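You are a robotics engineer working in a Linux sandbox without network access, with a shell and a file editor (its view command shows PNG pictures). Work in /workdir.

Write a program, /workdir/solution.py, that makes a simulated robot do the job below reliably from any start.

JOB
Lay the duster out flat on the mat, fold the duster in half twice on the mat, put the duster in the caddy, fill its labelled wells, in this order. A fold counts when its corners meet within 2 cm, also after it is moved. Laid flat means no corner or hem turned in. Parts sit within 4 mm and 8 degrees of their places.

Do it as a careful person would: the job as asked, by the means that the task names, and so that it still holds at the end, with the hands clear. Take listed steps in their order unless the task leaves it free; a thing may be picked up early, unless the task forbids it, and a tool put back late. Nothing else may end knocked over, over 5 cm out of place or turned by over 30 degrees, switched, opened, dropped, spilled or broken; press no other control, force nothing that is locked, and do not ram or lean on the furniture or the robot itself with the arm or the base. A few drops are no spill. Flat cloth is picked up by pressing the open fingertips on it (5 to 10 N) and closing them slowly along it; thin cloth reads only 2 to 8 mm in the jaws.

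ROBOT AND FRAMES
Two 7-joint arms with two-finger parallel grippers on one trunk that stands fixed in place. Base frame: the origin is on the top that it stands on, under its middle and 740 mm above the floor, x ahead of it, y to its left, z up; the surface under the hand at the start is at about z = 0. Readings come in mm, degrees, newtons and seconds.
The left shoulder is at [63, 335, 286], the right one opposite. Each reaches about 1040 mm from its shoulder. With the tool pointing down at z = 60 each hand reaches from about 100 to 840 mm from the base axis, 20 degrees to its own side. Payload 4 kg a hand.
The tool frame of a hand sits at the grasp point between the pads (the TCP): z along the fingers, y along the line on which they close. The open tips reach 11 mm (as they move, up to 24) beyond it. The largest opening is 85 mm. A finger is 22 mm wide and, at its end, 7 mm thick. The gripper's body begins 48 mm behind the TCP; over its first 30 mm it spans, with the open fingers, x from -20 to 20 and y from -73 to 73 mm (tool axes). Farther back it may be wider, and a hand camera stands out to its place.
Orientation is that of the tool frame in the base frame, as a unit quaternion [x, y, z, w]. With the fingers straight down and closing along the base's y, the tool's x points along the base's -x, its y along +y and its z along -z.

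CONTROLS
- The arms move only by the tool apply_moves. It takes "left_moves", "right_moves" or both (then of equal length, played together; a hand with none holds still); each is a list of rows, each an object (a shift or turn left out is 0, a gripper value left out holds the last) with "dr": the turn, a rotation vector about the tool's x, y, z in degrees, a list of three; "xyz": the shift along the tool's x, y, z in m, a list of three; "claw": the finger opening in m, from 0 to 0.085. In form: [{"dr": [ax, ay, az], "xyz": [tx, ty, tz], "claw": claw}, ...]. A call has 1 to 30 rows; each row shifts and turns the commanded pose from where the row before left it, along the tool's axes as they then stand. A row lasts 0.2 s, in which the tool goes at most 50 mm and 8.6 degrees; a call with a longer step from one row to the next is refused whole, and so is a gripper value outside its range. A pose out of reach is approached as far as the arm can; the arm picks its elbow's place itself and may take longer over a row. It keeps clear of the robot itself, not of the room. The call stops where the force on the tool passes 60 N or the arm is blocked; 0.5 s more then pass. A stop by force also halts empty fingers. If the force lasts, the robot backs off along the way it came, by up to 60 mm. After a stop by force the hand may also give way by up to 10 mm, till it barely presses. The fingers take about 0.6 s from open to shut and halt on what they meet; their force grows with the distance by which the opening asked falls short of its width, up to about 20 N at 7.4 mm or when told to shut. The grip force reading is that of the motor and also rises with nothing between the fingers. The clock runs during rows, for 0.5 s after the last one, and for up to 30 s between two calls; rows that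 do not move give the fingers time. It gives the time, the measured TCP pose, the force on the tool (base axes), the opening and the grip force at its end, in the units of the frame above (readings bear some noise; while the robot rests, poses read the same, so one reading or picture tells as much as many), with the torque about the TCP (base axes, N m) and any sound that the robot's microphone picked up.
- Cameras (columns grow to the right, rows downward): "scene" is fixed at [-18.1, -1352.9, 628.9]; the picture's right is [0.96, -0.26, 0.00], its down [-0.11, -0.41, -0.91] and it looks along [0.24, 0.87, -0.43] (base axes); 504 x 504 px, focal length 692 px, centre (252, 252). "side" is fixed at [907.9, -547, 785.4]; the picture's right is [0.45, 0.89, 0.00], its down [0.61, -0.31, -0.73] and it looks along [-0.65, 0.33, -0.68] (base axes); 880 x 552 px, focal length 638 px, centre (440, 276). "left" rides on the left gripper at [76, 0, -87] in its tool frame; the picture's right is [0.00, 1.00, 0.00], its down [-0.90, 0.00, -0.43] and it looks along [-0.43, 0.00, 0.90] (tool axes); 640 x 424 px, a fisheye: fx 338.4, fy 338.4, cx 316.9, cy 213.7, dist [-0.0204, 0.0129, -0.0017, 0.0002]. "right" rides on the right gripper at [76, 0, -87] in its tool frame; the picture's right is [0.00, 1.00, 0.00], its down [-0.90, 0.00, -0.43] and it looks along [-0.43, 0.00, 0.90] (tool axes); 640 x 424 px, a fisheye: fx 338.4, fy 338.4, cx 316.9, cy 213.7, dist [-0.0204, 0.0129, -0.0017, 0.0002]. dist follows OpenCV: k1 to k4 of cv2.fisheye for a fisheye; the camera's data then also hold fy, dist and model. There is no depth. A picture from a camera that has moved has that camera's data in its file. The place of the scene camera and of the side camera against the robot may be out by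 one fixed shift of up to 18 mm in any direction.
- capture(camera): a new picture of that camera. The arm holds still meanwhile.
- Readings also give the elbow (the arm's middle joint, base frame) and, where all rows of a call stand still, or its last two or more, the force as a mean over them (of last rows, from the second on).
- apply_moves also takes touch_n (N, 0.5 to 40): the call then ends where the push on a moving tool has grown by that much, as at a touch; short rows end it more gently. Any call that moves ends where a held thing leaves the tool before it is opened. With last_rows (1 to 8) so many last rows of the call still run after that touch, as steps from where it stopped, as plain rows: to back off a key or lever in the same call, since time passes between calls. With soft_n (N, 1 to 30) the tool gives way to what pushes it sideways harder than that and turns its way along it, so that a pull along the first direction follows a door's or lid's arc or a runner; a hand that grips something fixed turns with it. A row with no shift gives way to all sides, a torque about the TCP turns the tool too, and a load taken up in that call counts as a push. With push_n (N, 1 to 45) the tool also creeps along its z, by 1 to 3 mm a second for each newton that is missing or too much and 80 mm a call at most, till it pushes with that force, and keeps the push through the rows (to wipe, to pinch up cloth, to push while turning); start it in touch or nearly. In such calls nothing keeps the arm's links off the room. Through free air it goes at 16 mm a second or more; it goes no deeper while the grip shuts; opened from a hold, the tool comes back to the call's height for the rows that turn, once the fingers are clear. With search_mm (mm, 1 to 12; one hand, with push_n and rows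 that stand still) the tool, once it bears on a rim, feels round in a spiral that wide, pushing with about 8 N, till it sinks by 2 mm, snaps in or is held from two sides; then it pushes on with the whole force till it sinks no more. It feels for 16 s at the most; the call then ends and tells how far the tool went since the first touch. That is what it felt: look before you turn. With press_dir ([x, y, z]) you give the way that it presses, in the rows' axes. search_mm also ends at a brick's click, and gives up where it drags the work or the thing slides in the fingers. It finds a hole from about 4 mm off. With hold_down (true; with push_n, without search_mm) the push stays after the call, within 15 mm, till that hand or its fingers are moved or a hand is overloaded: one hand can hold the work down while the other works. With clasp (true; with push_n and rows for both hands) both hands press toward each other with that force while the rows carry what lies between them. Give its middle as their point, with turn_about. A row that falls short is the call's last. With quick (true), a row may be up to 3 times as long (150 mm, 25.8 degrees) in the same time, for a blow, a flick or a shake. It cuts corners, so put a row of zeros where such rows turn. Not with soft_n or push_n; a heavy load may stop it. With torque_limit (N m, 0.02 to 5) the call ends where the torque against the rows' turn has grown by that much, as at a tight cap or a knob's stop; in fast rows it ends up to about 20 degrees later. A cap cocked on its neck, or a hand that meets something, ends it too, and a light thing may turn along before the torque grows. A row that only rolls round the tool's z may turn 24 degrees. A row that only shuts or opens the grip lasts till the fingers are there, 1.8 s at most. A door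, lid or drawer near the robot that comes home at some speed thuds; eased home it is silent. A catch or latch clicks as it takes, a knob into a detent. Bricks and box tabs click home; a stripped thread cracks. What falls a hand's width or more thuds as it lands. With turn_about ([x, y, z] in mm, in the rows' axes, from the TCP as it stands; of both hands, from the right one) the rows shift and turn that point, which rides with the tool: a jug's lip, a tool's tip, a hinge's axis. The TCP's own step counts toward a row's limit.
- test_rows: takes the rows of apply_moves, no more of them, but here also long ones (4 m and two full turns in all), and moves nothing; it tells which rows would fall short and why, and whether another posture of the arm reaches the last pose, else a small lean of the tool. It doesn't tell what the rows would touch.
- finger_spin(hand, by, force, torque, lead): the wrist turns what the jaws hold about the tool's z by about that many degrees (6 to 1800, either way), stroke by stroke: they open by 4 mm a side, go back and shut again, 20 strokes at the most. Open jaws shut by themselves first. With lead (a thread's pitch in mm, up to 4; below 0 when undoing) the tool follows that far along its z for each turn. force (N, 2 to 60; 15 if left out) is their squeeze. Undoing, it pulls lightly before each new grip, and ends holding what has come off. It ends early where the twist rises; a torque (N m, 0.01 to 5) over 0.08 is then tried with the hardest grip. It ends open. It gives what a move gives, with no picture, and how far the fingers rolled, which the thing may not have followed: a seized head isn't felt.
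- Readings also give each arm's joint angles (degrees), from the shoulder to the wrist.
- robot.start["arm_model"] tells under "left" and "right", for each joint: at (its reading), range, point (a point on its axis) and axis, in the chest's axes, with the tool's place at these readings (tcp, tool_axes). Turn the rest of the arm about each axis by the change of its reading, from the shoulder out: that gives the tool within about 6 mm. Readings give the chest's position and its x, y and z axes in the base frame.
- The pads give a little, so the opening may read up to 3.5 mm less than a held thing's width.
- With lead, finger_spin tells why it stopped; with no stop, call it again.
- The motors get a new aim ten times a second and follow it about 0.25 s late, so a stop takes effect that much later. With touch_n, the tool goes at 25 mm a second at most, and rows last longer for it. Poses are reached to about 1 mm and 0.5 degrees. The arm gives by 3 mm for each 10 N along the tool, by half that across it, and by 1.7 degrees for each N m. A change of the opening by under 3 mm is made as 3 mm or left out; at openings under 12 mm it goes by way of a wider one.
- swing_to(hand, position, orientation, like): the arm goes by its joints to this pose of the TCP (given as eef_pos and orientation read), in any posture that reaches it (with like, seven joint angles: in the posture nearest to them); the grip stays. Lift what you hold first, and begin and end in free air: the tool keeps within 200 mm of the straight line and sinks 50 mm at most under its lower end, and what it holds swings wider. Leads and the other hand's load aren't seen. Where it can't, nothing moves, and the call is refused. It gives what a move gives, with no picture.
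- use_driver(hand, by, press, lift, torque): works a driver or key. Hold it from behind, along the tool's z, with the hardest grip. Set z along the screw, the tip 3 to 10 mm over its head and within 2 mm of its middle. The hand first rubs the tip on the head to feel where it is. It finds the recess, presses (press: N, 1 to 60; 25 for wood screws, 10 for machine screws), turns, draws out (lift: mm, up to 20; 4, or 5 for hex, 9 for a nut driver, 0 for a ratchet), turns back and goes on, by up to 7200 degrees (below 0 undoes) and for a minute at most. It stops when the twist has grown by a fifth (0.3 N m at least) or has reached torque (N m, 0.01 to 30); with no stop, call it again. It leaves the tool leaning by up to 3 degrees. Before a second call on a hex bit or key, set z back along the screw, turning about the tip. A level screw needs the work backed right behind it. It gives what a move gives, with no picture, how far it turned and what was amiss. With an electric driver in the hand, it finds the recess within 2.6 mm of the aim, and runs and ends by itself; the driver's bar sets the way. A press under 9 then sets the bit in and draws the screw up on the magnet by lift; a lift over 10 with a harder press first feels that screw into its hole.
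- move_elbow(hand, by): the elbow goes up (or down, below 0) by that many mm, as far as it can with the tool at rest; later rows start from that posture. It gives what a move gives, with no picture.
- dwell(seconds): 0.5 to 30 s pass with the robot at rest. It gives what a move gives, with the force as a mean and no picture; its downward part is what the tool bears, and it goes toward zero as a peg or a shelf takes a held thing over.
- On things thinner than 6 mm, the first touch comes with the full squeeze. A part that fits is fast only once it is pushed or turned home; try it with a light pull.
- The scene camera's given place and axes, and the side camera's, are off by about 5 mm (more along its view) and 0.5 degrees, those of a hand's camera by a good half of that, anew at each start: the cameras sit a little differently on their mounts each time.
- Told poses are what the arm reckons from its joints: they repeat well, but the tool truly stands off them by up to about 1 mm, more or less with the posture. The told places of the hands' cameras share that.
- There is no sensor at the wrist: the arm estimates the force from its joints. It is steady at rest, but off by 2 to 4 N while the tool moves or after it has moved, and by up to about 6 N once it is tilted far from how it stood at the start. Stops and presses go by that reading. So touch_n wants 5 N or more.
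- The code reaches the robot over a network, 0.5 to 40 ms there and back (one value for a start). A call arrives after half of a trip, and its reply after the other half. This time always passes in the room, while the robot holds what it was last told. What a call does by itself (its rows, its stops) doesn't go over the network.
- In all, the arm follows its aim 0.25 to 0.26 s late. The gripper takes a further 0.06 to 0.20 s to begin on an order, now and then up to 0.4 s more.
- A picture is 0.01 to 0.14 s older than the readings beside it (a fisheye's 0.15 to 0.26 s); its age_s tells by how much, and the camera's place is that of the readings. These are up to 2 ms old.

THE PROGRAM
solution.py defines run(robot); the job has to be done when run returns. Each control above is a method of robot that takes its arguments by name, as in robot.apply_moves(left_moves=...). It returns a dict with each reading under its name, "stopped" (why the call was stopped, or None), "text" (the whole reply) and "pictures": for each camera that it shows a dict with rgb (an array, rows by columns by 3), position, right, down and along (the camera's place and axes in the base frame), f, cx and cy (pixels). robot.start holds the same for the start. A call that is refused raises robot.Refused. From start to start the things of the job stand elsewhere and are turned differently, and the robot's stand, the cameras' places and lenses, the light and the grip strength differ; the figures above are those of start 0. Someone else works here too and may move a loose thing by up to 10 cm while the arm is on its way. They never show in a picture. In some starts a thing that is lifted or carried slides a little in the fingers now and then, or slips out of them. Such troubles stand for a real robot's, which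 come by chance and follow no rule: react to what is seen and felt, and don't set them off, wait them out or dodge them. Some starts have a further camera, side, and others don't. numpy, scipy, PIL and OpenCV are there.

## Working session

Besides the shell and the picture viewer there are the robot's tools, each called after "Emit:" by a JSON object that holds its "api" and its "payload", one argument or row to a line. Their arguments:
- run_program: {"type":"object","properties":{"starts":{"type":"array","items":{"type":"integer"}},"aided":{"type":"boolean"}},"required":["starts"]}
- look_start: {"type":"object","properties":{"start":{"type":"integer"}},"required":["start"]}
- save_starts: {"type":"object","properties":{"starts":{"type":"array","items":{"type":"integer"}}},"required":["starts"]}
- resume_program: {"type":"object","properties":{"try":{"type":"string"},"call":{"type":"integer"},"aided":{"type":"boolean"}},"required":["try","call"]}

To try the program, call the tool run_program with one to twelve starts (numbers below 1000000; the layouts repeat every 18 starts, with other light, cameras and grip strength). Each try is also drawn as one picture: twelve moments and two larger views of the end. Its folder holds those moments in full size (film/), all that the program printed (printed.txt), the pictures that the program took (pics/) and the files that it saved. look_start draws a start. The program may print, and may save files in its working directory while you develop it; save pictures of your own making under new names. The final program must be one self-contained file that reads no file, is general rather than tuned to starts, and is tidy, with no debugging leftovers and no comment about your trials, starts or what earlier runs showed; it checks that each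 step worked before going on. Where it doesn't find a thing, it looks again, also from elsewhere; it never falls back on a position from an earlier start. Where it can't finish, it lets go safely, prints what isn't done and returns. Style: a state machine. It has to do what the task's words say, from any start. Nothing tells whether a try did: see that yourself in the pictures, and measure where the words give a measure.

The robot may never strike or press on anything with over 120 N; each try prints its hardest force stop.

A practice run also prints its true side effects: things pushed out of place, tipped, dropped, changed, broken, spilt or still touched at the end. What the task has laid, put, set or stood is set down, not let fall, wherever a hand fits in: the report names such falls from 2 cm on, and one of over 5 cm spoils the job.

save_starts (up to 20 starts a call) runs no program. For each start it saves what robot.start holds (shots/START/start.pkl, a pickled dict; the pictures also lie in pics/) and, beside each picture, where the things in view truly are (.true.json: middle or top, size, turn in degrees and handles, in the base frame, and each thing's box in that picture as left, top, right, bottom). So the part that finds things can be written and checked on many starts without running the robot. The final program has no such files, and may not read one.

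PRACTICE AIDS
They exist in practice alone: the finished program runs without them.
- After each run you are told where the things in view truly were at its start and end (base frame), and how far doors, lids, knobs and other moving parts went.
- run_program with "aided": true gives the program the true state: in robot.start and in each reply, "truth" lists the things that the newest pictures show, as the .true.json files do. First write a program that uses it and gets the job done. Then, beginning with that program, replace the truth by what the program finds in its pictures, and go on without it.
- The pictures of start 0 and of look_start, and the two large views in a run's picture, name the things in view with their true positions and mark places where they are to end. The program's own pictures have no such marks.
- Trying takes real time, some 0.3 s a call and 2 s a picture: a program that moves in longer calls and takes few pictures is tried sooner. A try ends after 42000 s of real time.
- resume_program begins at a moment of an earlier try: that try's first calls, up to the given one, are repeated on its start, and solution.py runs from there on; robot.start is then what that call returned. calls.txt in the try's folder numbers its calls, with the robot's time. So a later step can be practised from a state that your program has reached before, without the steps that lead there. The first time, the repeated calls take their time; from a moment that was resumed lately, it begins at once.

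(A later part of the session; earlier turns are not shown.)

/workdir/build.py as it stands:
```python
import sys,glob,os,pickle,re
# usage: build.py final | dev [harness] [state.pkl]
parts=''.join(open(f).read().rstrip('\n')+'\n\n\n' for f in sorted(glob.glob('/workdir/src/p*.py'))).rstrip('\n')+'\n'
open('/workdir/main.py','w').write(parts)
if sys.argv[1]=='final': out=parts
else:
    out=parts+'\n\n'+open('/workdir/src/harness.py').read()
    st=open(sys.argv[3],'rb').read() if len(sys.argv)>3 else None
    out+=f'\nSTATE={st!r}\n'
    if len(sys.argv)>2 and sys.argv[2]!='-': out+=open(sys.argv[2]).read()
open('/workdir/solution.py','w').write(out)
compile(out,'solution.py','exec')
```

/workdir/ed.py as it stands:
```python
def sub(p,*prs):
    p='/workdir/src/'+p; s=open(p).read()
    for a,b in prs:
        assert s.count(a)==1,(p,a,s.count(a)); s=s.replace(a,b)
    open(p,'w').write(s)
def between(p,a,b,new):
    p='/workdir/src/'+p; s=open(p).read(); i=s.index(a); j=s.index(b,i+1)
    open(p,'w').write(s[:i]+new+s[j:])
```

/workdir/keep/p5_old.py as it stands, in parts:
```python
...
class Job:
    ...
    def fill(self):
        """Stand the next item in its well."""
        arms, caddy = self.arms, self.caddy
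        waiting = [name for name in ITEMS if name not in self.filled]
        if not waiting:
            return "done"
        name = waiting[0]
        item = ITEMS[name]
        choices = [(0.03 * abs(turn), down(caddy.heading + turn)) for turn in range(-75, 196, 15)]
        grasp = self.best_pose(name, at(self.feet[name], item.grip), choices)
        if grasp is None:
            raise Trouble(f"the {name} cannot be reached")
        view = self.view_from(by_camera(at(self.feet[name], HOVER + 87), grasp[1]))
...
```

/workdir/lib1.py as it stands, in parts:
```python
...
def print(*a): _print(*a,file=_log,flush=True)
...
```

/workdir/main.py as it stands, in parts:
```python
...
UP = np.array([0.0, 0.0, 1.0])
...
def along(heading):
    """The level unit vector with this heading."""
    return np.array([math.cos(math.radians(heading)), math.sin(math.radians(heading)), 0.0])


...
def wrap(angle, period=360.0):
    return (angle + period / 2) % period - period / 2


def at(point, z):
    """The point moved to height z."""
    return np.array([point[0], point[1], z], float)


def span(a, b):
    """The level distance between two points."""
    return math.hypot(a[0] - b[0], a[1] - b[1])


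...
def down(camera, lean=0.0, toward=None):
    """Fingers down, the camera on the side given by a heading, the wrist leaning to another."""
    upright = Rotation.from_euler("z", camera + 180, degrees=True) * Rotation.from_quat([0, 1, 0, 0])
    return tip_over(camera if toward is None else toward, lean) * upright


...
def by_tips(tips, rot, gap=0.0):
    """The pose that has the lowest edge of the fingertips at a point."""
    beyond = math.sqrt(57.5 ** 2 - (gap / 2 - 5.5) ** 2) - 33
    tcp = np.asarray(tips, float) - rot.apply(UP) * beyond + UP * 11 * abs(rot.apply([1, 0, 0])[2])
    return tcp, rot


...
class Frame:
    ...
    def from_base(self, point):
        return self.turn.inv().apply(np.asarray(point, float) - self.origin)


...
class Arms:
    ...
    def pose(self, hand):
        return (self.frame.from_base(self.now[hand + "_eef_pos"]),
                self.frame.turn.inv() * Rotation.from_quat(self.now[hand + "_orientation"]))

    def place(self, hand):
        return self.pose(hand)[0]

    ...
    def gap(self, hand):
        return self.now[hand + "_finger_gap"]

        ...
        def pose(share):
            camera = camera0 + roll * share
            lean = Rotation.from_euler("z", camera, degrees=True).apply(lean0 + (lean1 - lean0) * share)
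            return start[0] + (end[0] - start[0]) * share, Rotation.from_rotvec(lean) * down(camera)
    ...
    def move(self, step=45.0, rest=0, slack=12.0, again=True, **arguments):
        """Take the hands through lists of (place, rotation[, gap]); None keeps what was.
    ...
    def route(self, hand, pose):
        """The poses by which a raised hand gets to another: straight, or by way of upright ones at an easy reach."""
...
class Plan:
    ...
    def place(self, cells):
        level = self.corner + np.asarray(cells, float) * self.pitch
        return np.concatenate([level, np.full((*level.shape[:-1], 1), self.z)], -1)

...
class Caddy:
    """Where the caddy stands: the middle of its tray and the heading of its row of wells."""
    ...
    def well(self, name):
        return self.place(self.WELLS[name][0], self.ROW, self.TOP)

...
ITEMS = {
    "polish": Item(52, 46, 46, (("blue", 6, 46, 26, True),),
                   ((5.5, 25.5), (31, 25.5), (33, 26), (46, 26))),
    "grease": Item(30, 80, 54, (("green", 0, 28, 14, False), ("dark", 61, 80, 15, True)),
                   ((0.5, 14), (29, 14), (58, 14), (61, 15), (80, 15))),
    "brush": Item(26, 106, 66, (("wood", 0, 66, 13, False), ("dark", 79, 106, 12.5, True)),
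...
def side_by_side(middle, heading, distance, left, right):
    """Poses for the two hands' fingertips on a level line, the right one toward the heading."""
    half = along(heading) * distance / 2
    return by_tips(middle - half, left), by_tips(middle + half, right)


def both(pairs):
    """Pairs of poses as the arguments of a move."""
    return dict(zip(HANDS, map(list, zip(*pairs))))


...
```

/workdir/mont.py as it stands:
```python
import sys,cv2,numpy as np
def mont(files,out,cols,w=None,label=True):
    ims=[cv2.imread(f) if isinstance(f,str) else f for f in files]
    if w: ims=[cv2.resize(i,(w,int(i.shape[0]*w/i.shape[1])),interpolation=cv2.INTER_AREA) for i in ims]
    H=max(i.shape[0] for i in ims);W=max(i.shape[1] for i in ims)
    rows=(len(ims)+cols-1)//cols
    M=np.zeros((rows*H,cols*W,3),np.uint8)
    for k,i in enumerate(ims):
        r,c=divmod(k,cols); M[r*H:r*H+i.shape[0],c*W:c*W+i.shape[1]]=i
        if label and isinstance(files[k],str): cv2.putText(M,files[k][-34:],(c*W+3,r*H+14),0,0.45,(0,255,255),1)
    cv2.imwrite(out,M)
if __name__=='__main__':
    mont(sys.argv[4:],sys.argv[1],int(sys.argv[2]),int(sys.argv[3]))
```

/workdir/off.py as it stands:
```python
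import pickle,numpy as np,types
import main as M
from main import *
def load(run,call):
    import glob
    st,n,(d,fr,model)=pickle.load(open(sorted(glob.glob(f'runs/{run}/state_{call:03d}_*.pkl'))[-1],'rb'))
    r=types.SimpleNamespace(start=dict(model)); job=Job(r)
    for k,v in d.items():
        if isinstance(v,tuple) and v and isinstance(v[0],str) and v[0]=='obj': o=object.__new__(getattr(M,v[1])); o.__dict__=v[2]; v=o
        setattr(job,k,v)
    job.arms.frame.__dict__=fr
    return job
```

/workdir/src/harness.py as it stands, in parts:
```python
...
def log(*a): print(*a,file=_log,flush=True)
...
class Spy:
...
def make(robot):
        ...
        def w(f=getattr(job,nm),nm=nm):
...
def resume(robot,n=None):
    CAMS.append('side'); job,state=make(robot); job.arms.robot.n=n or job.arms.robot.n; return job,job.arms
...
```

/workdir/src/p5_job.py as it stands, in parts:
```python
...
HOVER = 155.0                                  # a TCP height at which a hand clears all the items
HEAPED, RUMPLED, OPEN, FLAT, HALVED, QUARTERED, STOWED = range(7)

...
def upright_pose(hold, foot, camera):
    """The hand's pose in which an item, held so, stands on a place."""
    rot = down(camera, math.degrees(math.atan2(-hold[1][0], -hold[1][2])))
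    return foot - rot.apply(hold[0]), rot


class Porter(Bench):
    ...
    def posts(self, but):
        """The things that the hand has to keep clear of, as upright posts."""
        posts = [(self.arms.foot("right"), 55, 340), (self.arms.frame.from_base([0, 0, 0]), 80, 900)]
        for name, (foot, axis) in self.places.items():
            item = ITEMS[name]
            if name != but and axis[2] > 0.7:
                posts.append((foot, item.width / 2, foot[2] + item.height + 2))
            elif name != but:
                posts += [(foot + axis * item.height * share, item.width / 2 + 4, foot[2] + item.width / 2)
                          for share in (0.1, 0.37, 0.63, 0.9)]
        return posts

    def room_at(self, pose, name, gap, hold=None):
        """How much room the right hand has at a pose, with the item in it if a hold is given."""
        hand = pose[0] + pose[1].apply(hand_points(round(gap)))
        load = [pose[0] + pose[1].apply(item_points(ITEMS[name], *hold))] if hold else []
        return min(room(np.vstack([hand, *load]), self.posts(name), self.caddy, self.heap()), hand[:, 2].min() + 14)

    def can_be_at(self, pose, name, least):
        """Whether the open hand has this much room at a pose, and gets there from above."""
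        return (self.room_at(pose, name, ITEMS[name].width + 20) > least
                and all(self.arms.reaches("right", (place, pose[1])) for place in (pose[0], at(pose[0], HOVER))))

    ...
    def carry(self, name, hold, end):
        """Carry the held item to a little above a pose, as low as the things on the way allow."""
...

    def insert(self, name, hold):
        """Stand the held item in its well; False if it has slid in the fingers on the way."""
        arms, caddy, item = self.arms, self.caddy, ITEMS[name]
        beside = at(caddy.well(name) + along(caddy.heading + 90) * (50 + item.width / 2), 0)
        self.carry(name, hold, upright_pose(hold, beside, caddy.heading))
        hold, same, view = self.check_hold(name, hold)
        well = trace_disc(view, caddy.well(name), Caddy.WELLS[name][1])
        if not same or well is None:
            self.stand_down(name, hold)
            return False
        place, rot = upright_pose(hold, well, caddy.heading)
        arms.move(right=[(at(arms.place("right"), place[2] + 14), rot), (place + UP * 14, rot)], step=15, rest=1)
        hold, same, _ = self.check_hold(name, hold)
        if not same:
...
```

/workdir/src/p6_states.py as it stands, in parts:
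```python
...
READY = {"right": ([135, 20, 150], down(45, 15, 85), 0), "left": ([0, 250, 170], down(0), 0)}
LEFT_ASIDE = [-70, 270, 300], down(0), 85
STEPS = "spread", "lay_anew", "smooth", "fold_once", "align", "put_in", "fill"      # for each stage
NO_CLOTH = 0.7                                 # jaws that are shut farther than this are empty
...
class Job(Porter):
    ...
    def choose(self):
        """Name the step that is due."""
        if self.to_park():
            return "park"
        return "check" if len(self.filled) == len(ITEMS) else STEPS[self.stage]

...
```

```bash
cd /workdir && ls -t *.py | head -70 | tr '\n' ' '; grep -l "random" *.py | tr '\n' ' '; python - <<'E'
from off import *
job=load('144_start38',80); print(job.arms.chains['right'].limits.tolist())
E
```

```text
elb.py solution.py main.py x3.py x2.py off.py x1.py sp.py crop.py f1.py pic.py hem.py tens.py res.py l4.py ed.py x21.py tri.py x20.py x19.py x18.py x17.py x16.py x15.py t28.py xx.py x14.py x13.py x12.py t27.py x11.py x10.py x9.py pn.py t26.py t24.py t25.py held.py scn.py x8.py x7.py t23.py x6.py t21.py t22.py tl.py x5.py t20.py sd.py x4.py pv.py t14.py t13.py t10.py t12.py t11.py t9.py t8.py t7.py t6.py t5.py t4.py t3.py t2.py c1.py build.py tab.py e60.py lib1.py e59.py [[-175.0, 175.0], [-126.0, 126.0], [-175.0, 175.0], [2.0, 145.0], [-175.0, 175.0], [-117.0, 117.0], [-175.0, 175.0]]
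```

```bash
cd /workdir && python - <<'E'
from ed import *
sub('p6_states.py',('LEFT_ASIDE = [-70, 270, 300], down(0), 85\n',''))
sub('p5_job.py',('HEAPED, RUMPLED, OPEN,','LEFT_ASIDE = [-70, 270, 300], down(0), 85      # where the left hand waits\nHEAPED, RUMPLED, OPEN,'),
('''posts = [(self.arms.foot("right"), 55, 340), (self.arms.frame.from_base([0, 0, 0]), 80, 900)]''',
'''posts = [(self.arms.foot("right"), 55, 340), (self.arms.frame.from_base([0, 0, 0]), 80, 900),
                 (at(LEFT_ASIDE[0], 0), 150, 900)]'''),
('''    def insert(self, name, hold):''','''    def beside_well(self, name, hold):
        """A pose on the table with room for the held item, from which its well is seen."""
        caddy, width = self.caddy, ITEMS[name].width
        shifts = sorted(itertools.product(range(-90, 31, 15), range(-10, 51, 15)), key=np.linalg.norm)
        poses = [upright_pose(hold, caddy.place(Caddy.WELLS[name][0] + ahead, Caddy.ROW + 50 + width / 2 + left),
                              caddy.heading) for ahead, left in shifts]
        return max(poses, key=lambda pose: min(self.room_at((pose[0] + UP * 18, pose[1]), name, width, hold), 13))

    def insert(self, name, hold):'''),
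('''        arms, caddy, item = self.arms, self.caddy, ITEMS[name]
        beside = at(caddy.well(name) + along(caddy.heading + 90) * (50 + item.width / 2), 0)
        self.carry(name, hold, upright_pose(hold, beside, caddy.heading))
''','''        arms, caddy = self.arms, self.caddy
        self.carry(name, hold, self.beside_well(name, hold))
'''))
E
cat > k1.py <<'E'
# stress: tip items over with the hand, let the program stand them up again; then fill the wells
@guarded
def run(robot):
    job,state=make(robot); arms=job.arms
    rng=np.random.default_rng(int(abs(robot.start['right_joint angles'][0]*100+robot.start['pictures']['right']['rgb'].sum()))%100000)
    def go(state,until,most=14):
        for _ in range(most):
            try: state=getattr(job,state)()
            except Trouble as t: state='recover'
            if state=='choose': state=job.choose()
            if state in until: return state
        raise SystemError('stuck')
    def tip():
        for name in rng.permutation([n for n in('oil','grease','brush') if n not in job.filled]):
            foot=job.places[name][0]; it=ITEMS[name]
            for h in rng.uniform(0,360,30):
                d=along(h); end=foot+d*130
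                if not(-120<end[1]<380 and end[0]<640): continue
                a=by_tips(foot-d*(it.width/2+18)+UP*(min(it.height,80)-12),down(h if abs(wrap(h-45))<90 else h+180))
                b=(a[0]+d*45,a[1])
                if job.can_be_at(a,name,5) and job.can_be_at(b,name,5):
                    log(f'## tip {name} {h:.0f}')
                    arms.move(right=[(*s,0) for s in arms.route('right',(at(a[0],HOVER),a[1]))]); arms.go(right=a); arms.go(right=b,step=8)
                    arms.go(right=(at(b[0],HOVER+30),None)); return
    go('survey',('park',)); tip(); go('recover',('spread',),24)
    for _ in range(2): tip(); go('recover',('spread',))
    job.stage=STOWED; job.heap=lambda:56.0
    for _ in range(4):
        tip(); n=len(job.filled); s=go('recover',('fill',))
        for _ in range(5):
            if len(job.filled)==n: s=go(s,('fill','check'))
    log('== end ok',job.filled)
E
cat > kres.py <<'E'
import sys,glob,re
for d in sorted(sum((glob.glob(f'runs/{a}_*') for a in sys.argv[1:]),[])):
    o=[]
    for l in open(d+'/log.txt'):
        if l.startswith('## tip'): o.append('|'+l.split()[2][:2])
        elif l.startswith('== end'): o.append(l[3:].strip()[:8])
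        elif l.startswith('=='): w=l.split(); o.append(w[1][0]+(w[4] if w[1][0]!='r' else ''))
        elif l.startswith('!!'): o.append('<'+l[11:].strip().replace('a move was stopped: stopped in ','').replace('(right hand): ','')[:34]+'>')
        elif 'Error' in l and not l.startswith(' '): o.append(l.strip()[:60])
    print(d[5:],' '.join(o))
E
python build.py dev k1.py
```

```text
(no output)
```

```bash
cd /workdir && python mont.py a.png 3 530 $(ls runs/152_start1016/pics/*right.png | tail -25 | head -9); grep capture runs/152_start1016/calls.txt | tail -26 | head -10 | tr '\n' ';'
```

```text
119 243.0 s capture;125 257.2 s capture;129 269.6 s capture;134 285.6 s capture;136 289.8 s capture;144 302.4 s capture;147 307.9 s capture;156 327.5 s capture;158 330.6 s capture;163 338.1 s capture;
```

View /workdir/a.png

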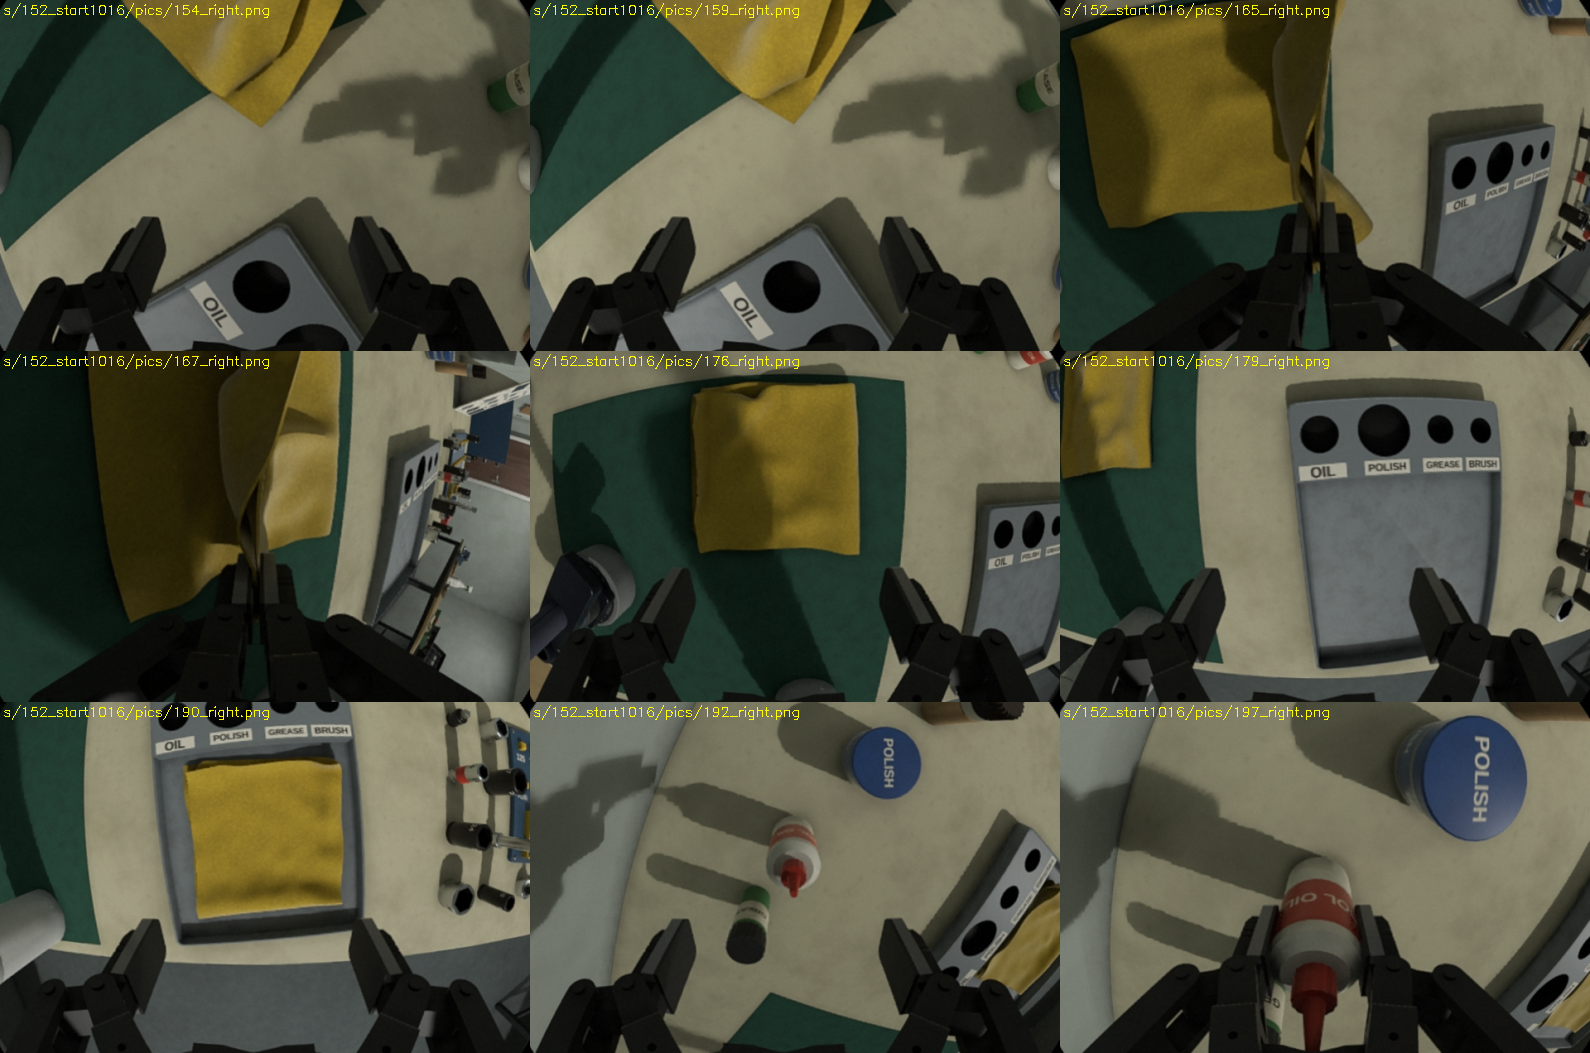

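```bash
cd /workdir && python mont.py a.png 2 800 $(ls runs/152_start1016/pics/*right.png | tail -28 | head -4); grep capture runs/152_start1016/calls.txt | tail -30 | head -6 | tr '\n' ';'
```

```text
87 159.9 s capture;99 195.1 s capture;104 205.4 s capture;109 216.4 s capture;119 243.0 s capture;125 257.2 s capture;
```

View /workdir/a.png

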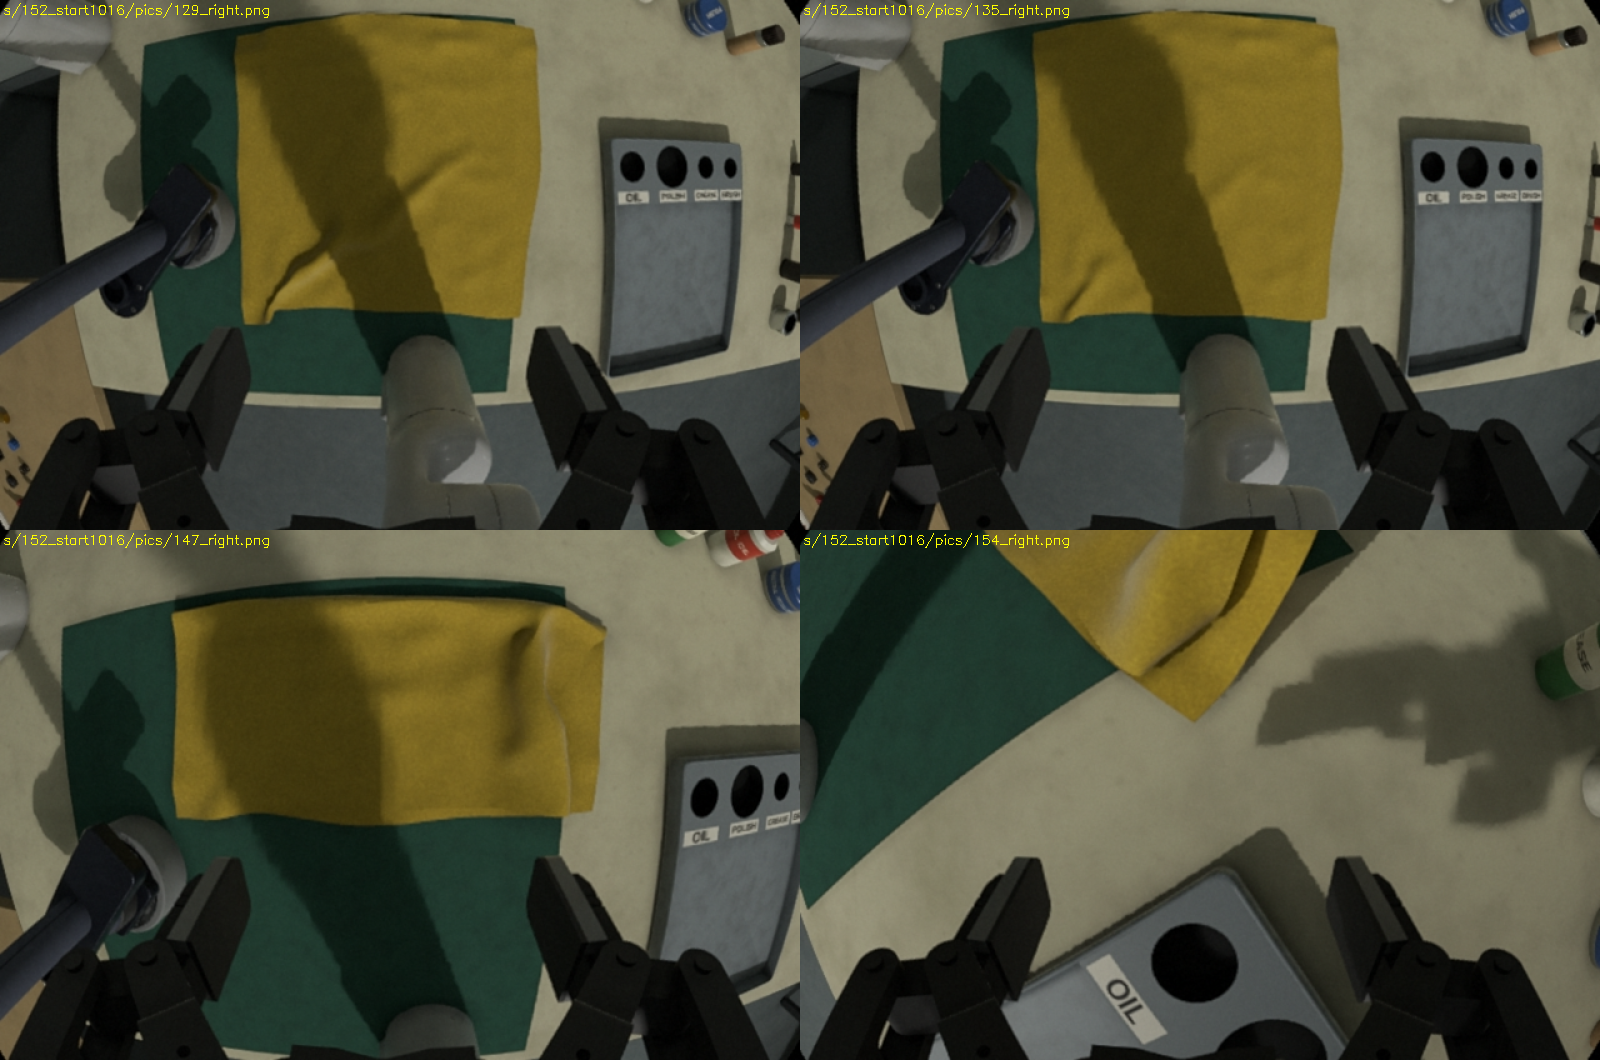

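```bash
cd /workdir && sed -n 108,120p runs/152_start1016/calls.txt | tr '\n' ';'; echo; sed -n 72,110p runs/152_start1021/calls.txt | tr '\n' ';'; cat > x4.py <<'E'
@guarded
def run(robot):
    job,arms=resume(robot,112)
    def snap():
        for c in('right','left'): arms.robot.capture(camera=c)
    log(arms.gap('left'),arms.gap('right'),arms.place('left'),arms.place('right'))
    snap()
    m=(arms.place('left')+arms.place('right'))/2; distance=span(arms.place('left'),arms.place('right'))
    def line(*places):
        return both(side_by_side(place, 0, distance - 2, down(0), down(0)) for place in np.array(places, float))
    arms.move(step=25, **line((102, m[1], 60))); snap()
    arms.move(step=25, rest=4, **line((106, m[1], 195))); snap()
    arms.robot.capture(camera='scene')
    arms.robot.capture(camera='side')
E
python build.py dev x4.py $(ls runs/151_start46/state_*_fold_once.pkl | tail -1)
```

```text
108 216.4 s apply_moves;109 216.4 s capture;110 219.4 s apply_moves;111 220.9 s apply_moves;112 229.4 s apply_moves;113 230.7 s apply_moves;114 233.2 s apply_moves;115 237.5 s apply_moves;116 238.8 s apply_moves;117 239.9 s apply_moves;118 243.0 s apply_moves;119 243.0 s capture;120 245.3 s swing_to;
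72 145.3 s apply_moves;73 149.2 s apply_moves;74 151.9 s apply_moves;75 153.0 s apply_moves;76 154.1 s apply_moves;77 156.8 s apply_moves;78 156.8 s capture;79 160.6 s apply_moves;80 162.9 s apply_moves;81 165.9 s apply_moves;82 168.8 s apply_moves;83 168.8 s capture;84 172.2 s apply_moves;85 174.2 s apply_moves;86 176.8 s apply_moves;87 178.9 s apply_moves;88 178.9 s capture;89 182.6 s apply_moves;90 184.0 s apply_moves;91 192.3 s apply_moves;92 194.2 s apply_moves;93 195.5 s apply_moves;94 197.7 s apply_moves;95 199.3 s apply_moves;96 201.8 s apply_moves;97 201.8 s capture;98 206.3 s apply_moves;99 206.3 s capture;100 209.6 s apply_moves;101 209.6 s capture;102 215.2 s apply_moves;103 215.2 s capture;104 217.0 s apply_moves;105 217.0 s capture;106 220.3 s apply_moves;107 226.1 s apply_moves;108 227.2 s apply_moves;109 229.3 s apply_moves;110 229.3 s capture;
```

Emit:
{"api": "resume_program", "payload": {
  "try": "152_start1016",
  "call": 112,
  "aided": true
}}

```text
start 1016: the program ran to its end; ended at 233 s after 10 calls; force stops 0; side effects: duster is still touched; picture: runs/154_start1016/film.png
truly, at the start (base frame, mm): duster middle [383.0, -504.0, 17.0], its own corners [[239.0, -530.0, 12.0], [396.0, -656.0, 5.0], [501.0, -534.0, 5.0], [354.0, -361.0, 5.0]], 35% lying open; mat top [110.0, -103.0, 2.0], turned 45.0 degrees; caddy top [381.0, -503.0, 4.0], turned 50.0 degrees; caddy middle [406.0, -473.0, 13.0], turned -40.0 degrees; tool oil dropper middle [200.0, -438.0, 54.0], turned -49.0 degrees; polish tin middle [222.0, -360.0, 23.0], turned 78.0 degrees; grease stick middle [164.0, -401.0, 40.0], turned -56.0 degrees; round brush middle [325.0, -264.0, 53.0], turned -43.0 degrees; deep twenty-four socket middle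 [584.0, -682.0, 33.0], turned -57.0 degrees; short thirty-two socket middle [524.0, -744.0, 19.0], turned 151.0 degrees; spark plug socket middle [641.0, -624.0, 32.0], turned -66.0 degrees; tall socket extension middle [638.0, -740.0, 63.0], turned -75.0 degrees; deep eighteen socket middle [576.0, -797.0, 33.0], turned 165.0 degrees; deep twenty-seven socket middle [698.0, -679.0, 33.0], turned -60.0 degrees; drive adaptor middle [705.0, -565.0, 20.0], turned -58.0 degrees; short twenty-four socket middle [756.0, -619.0, 19.0], turned 175.0 degrees
truly, at the end (base frame, mm): duster middle [212.0, -147.0, 116.0], its own corners [[68.0, -35.0, 34.0], [287.0, -237.0, 44.0], [346.0, -264.0, 22.0], [90.0, -40.0, 32.0]], 14% lying open; mat top [110.0, -103.0, 2.0], turned 45.0 degrees; caddy top [381.0, -503.0, 4.0], turned 50.0 degrees; caddy middle [406.0, -473.0, 13.0], turned -40.0 degrees; tool oil dropper middle [630.0, -183.0, 54.0], turned -37.0 degrees; polish tin middle [679.0, -265.0, 23.0], turned 169.0 degrees; grease stick middle [577.0, -131.0, 40.0], turned 169.0 degrees; round brush middle [715.0, -335.0, 53.0], turned -48.0 degrees
```

```bash
cd /workdir && grep -v "joints allow" runs/154_start1016/log.txt | cut -c1-170 | head -40; python mont.py a.png 3 530 $(ls runs/154_start1016/pics/*.png | tail -8)
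```

```text
2.3 7.2 [-67.3  40.8  27.6] [229.2  41.   27.6]
#113 capture right own [[-106, -117, 3], [256, -116, 1], [257, 211, 1], [-102, 199, 4]] D 490/490 open 0.92 top 17.0
      true caddy [470.9 -52.3  13. ] tilt 0
      true tool oil dropper [424.3 311.1  54. ] tilt 0
      true polish tin [516.9 287.8  23. ] tilt 0
      true grease stick [350.  310.4  40. ] tilt 0
      true round brush [591.8 263.8  53. ] tilt 0
#114 capture left own [[-106, -117, 3], [256, -116, 1], [257, 211, 1], [-102, 199, 4]] D 490/490 open 0.92 top 17.0
#115 t=230.7 ap l [-47.1  41.6  81.7] F=[-0.6 -1.1 -0.8] gap=2.3 J=[ 73  30 -13 118  11  34 -48] 
#115 t=230.7 ap r [247.3  42.1  82.9] F=[-0.4  1.9 -0.1] gap=2.0 J=[  7  21 -13 136  10  24 -73] 
      own [[-86, -96, 3], [272, -91, 1], [276, 192, 1], [-84, 175, 4]] D 463/463 open 0.8 top 71.0
#116 capture right own [[-86, -96, 3], [272, -91, 1], [276, 192, 1], [-84, 175, 4]] D 463/463 open 0.8 top 71.0
#117 capture left own [[-86, -96, 3], [272, -91, 1], [276, 192, 1], [-84, 175, 4]] D 463/463 open 0.8 top 71.0
#118 t=233.2 ap l [-43.4  40.7 219.1] F=[-0.7 -0.8 -0.1] gap=2.3 J=[ 69  16 -17 106   6  59 -44] 
#118 t=233.2 ap r [251.2  42.5 218.9] F=[ 0.8  0.7 -0.1] gap=2.0 J=[  1   2 -16 122   1  56 -63] 
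      own [[-78, 16, 34], [221, 31, 44], [280, 52, 22], [-59, 28, 33]] D 360/360 open 0.14 top 208.0
#119 capture right own [[-78, 16, 34], [221, 31, 44], [280, 52, 22], [-59, 28, 33]] D 360/360 open 0.14 top 208.0
#120 capture left own [[-78, 17, 34], [221, 31, 44], [281, 53, 22], [-58, 28, 32]] D 360/361 open 0.14 top 208.0
#121 capture scene own [[-78, 17, 34], [221, 31, 44], [281, 53, 22], [-59, 30, 32]] D 360/361 open 0.14 top 208.0
#122 capture side own [[-78, 18, 34], [220, 30, 44], [281, 53, 22], [-59, 30, 32]] D 360/360 open 0.14 top 208.0
```

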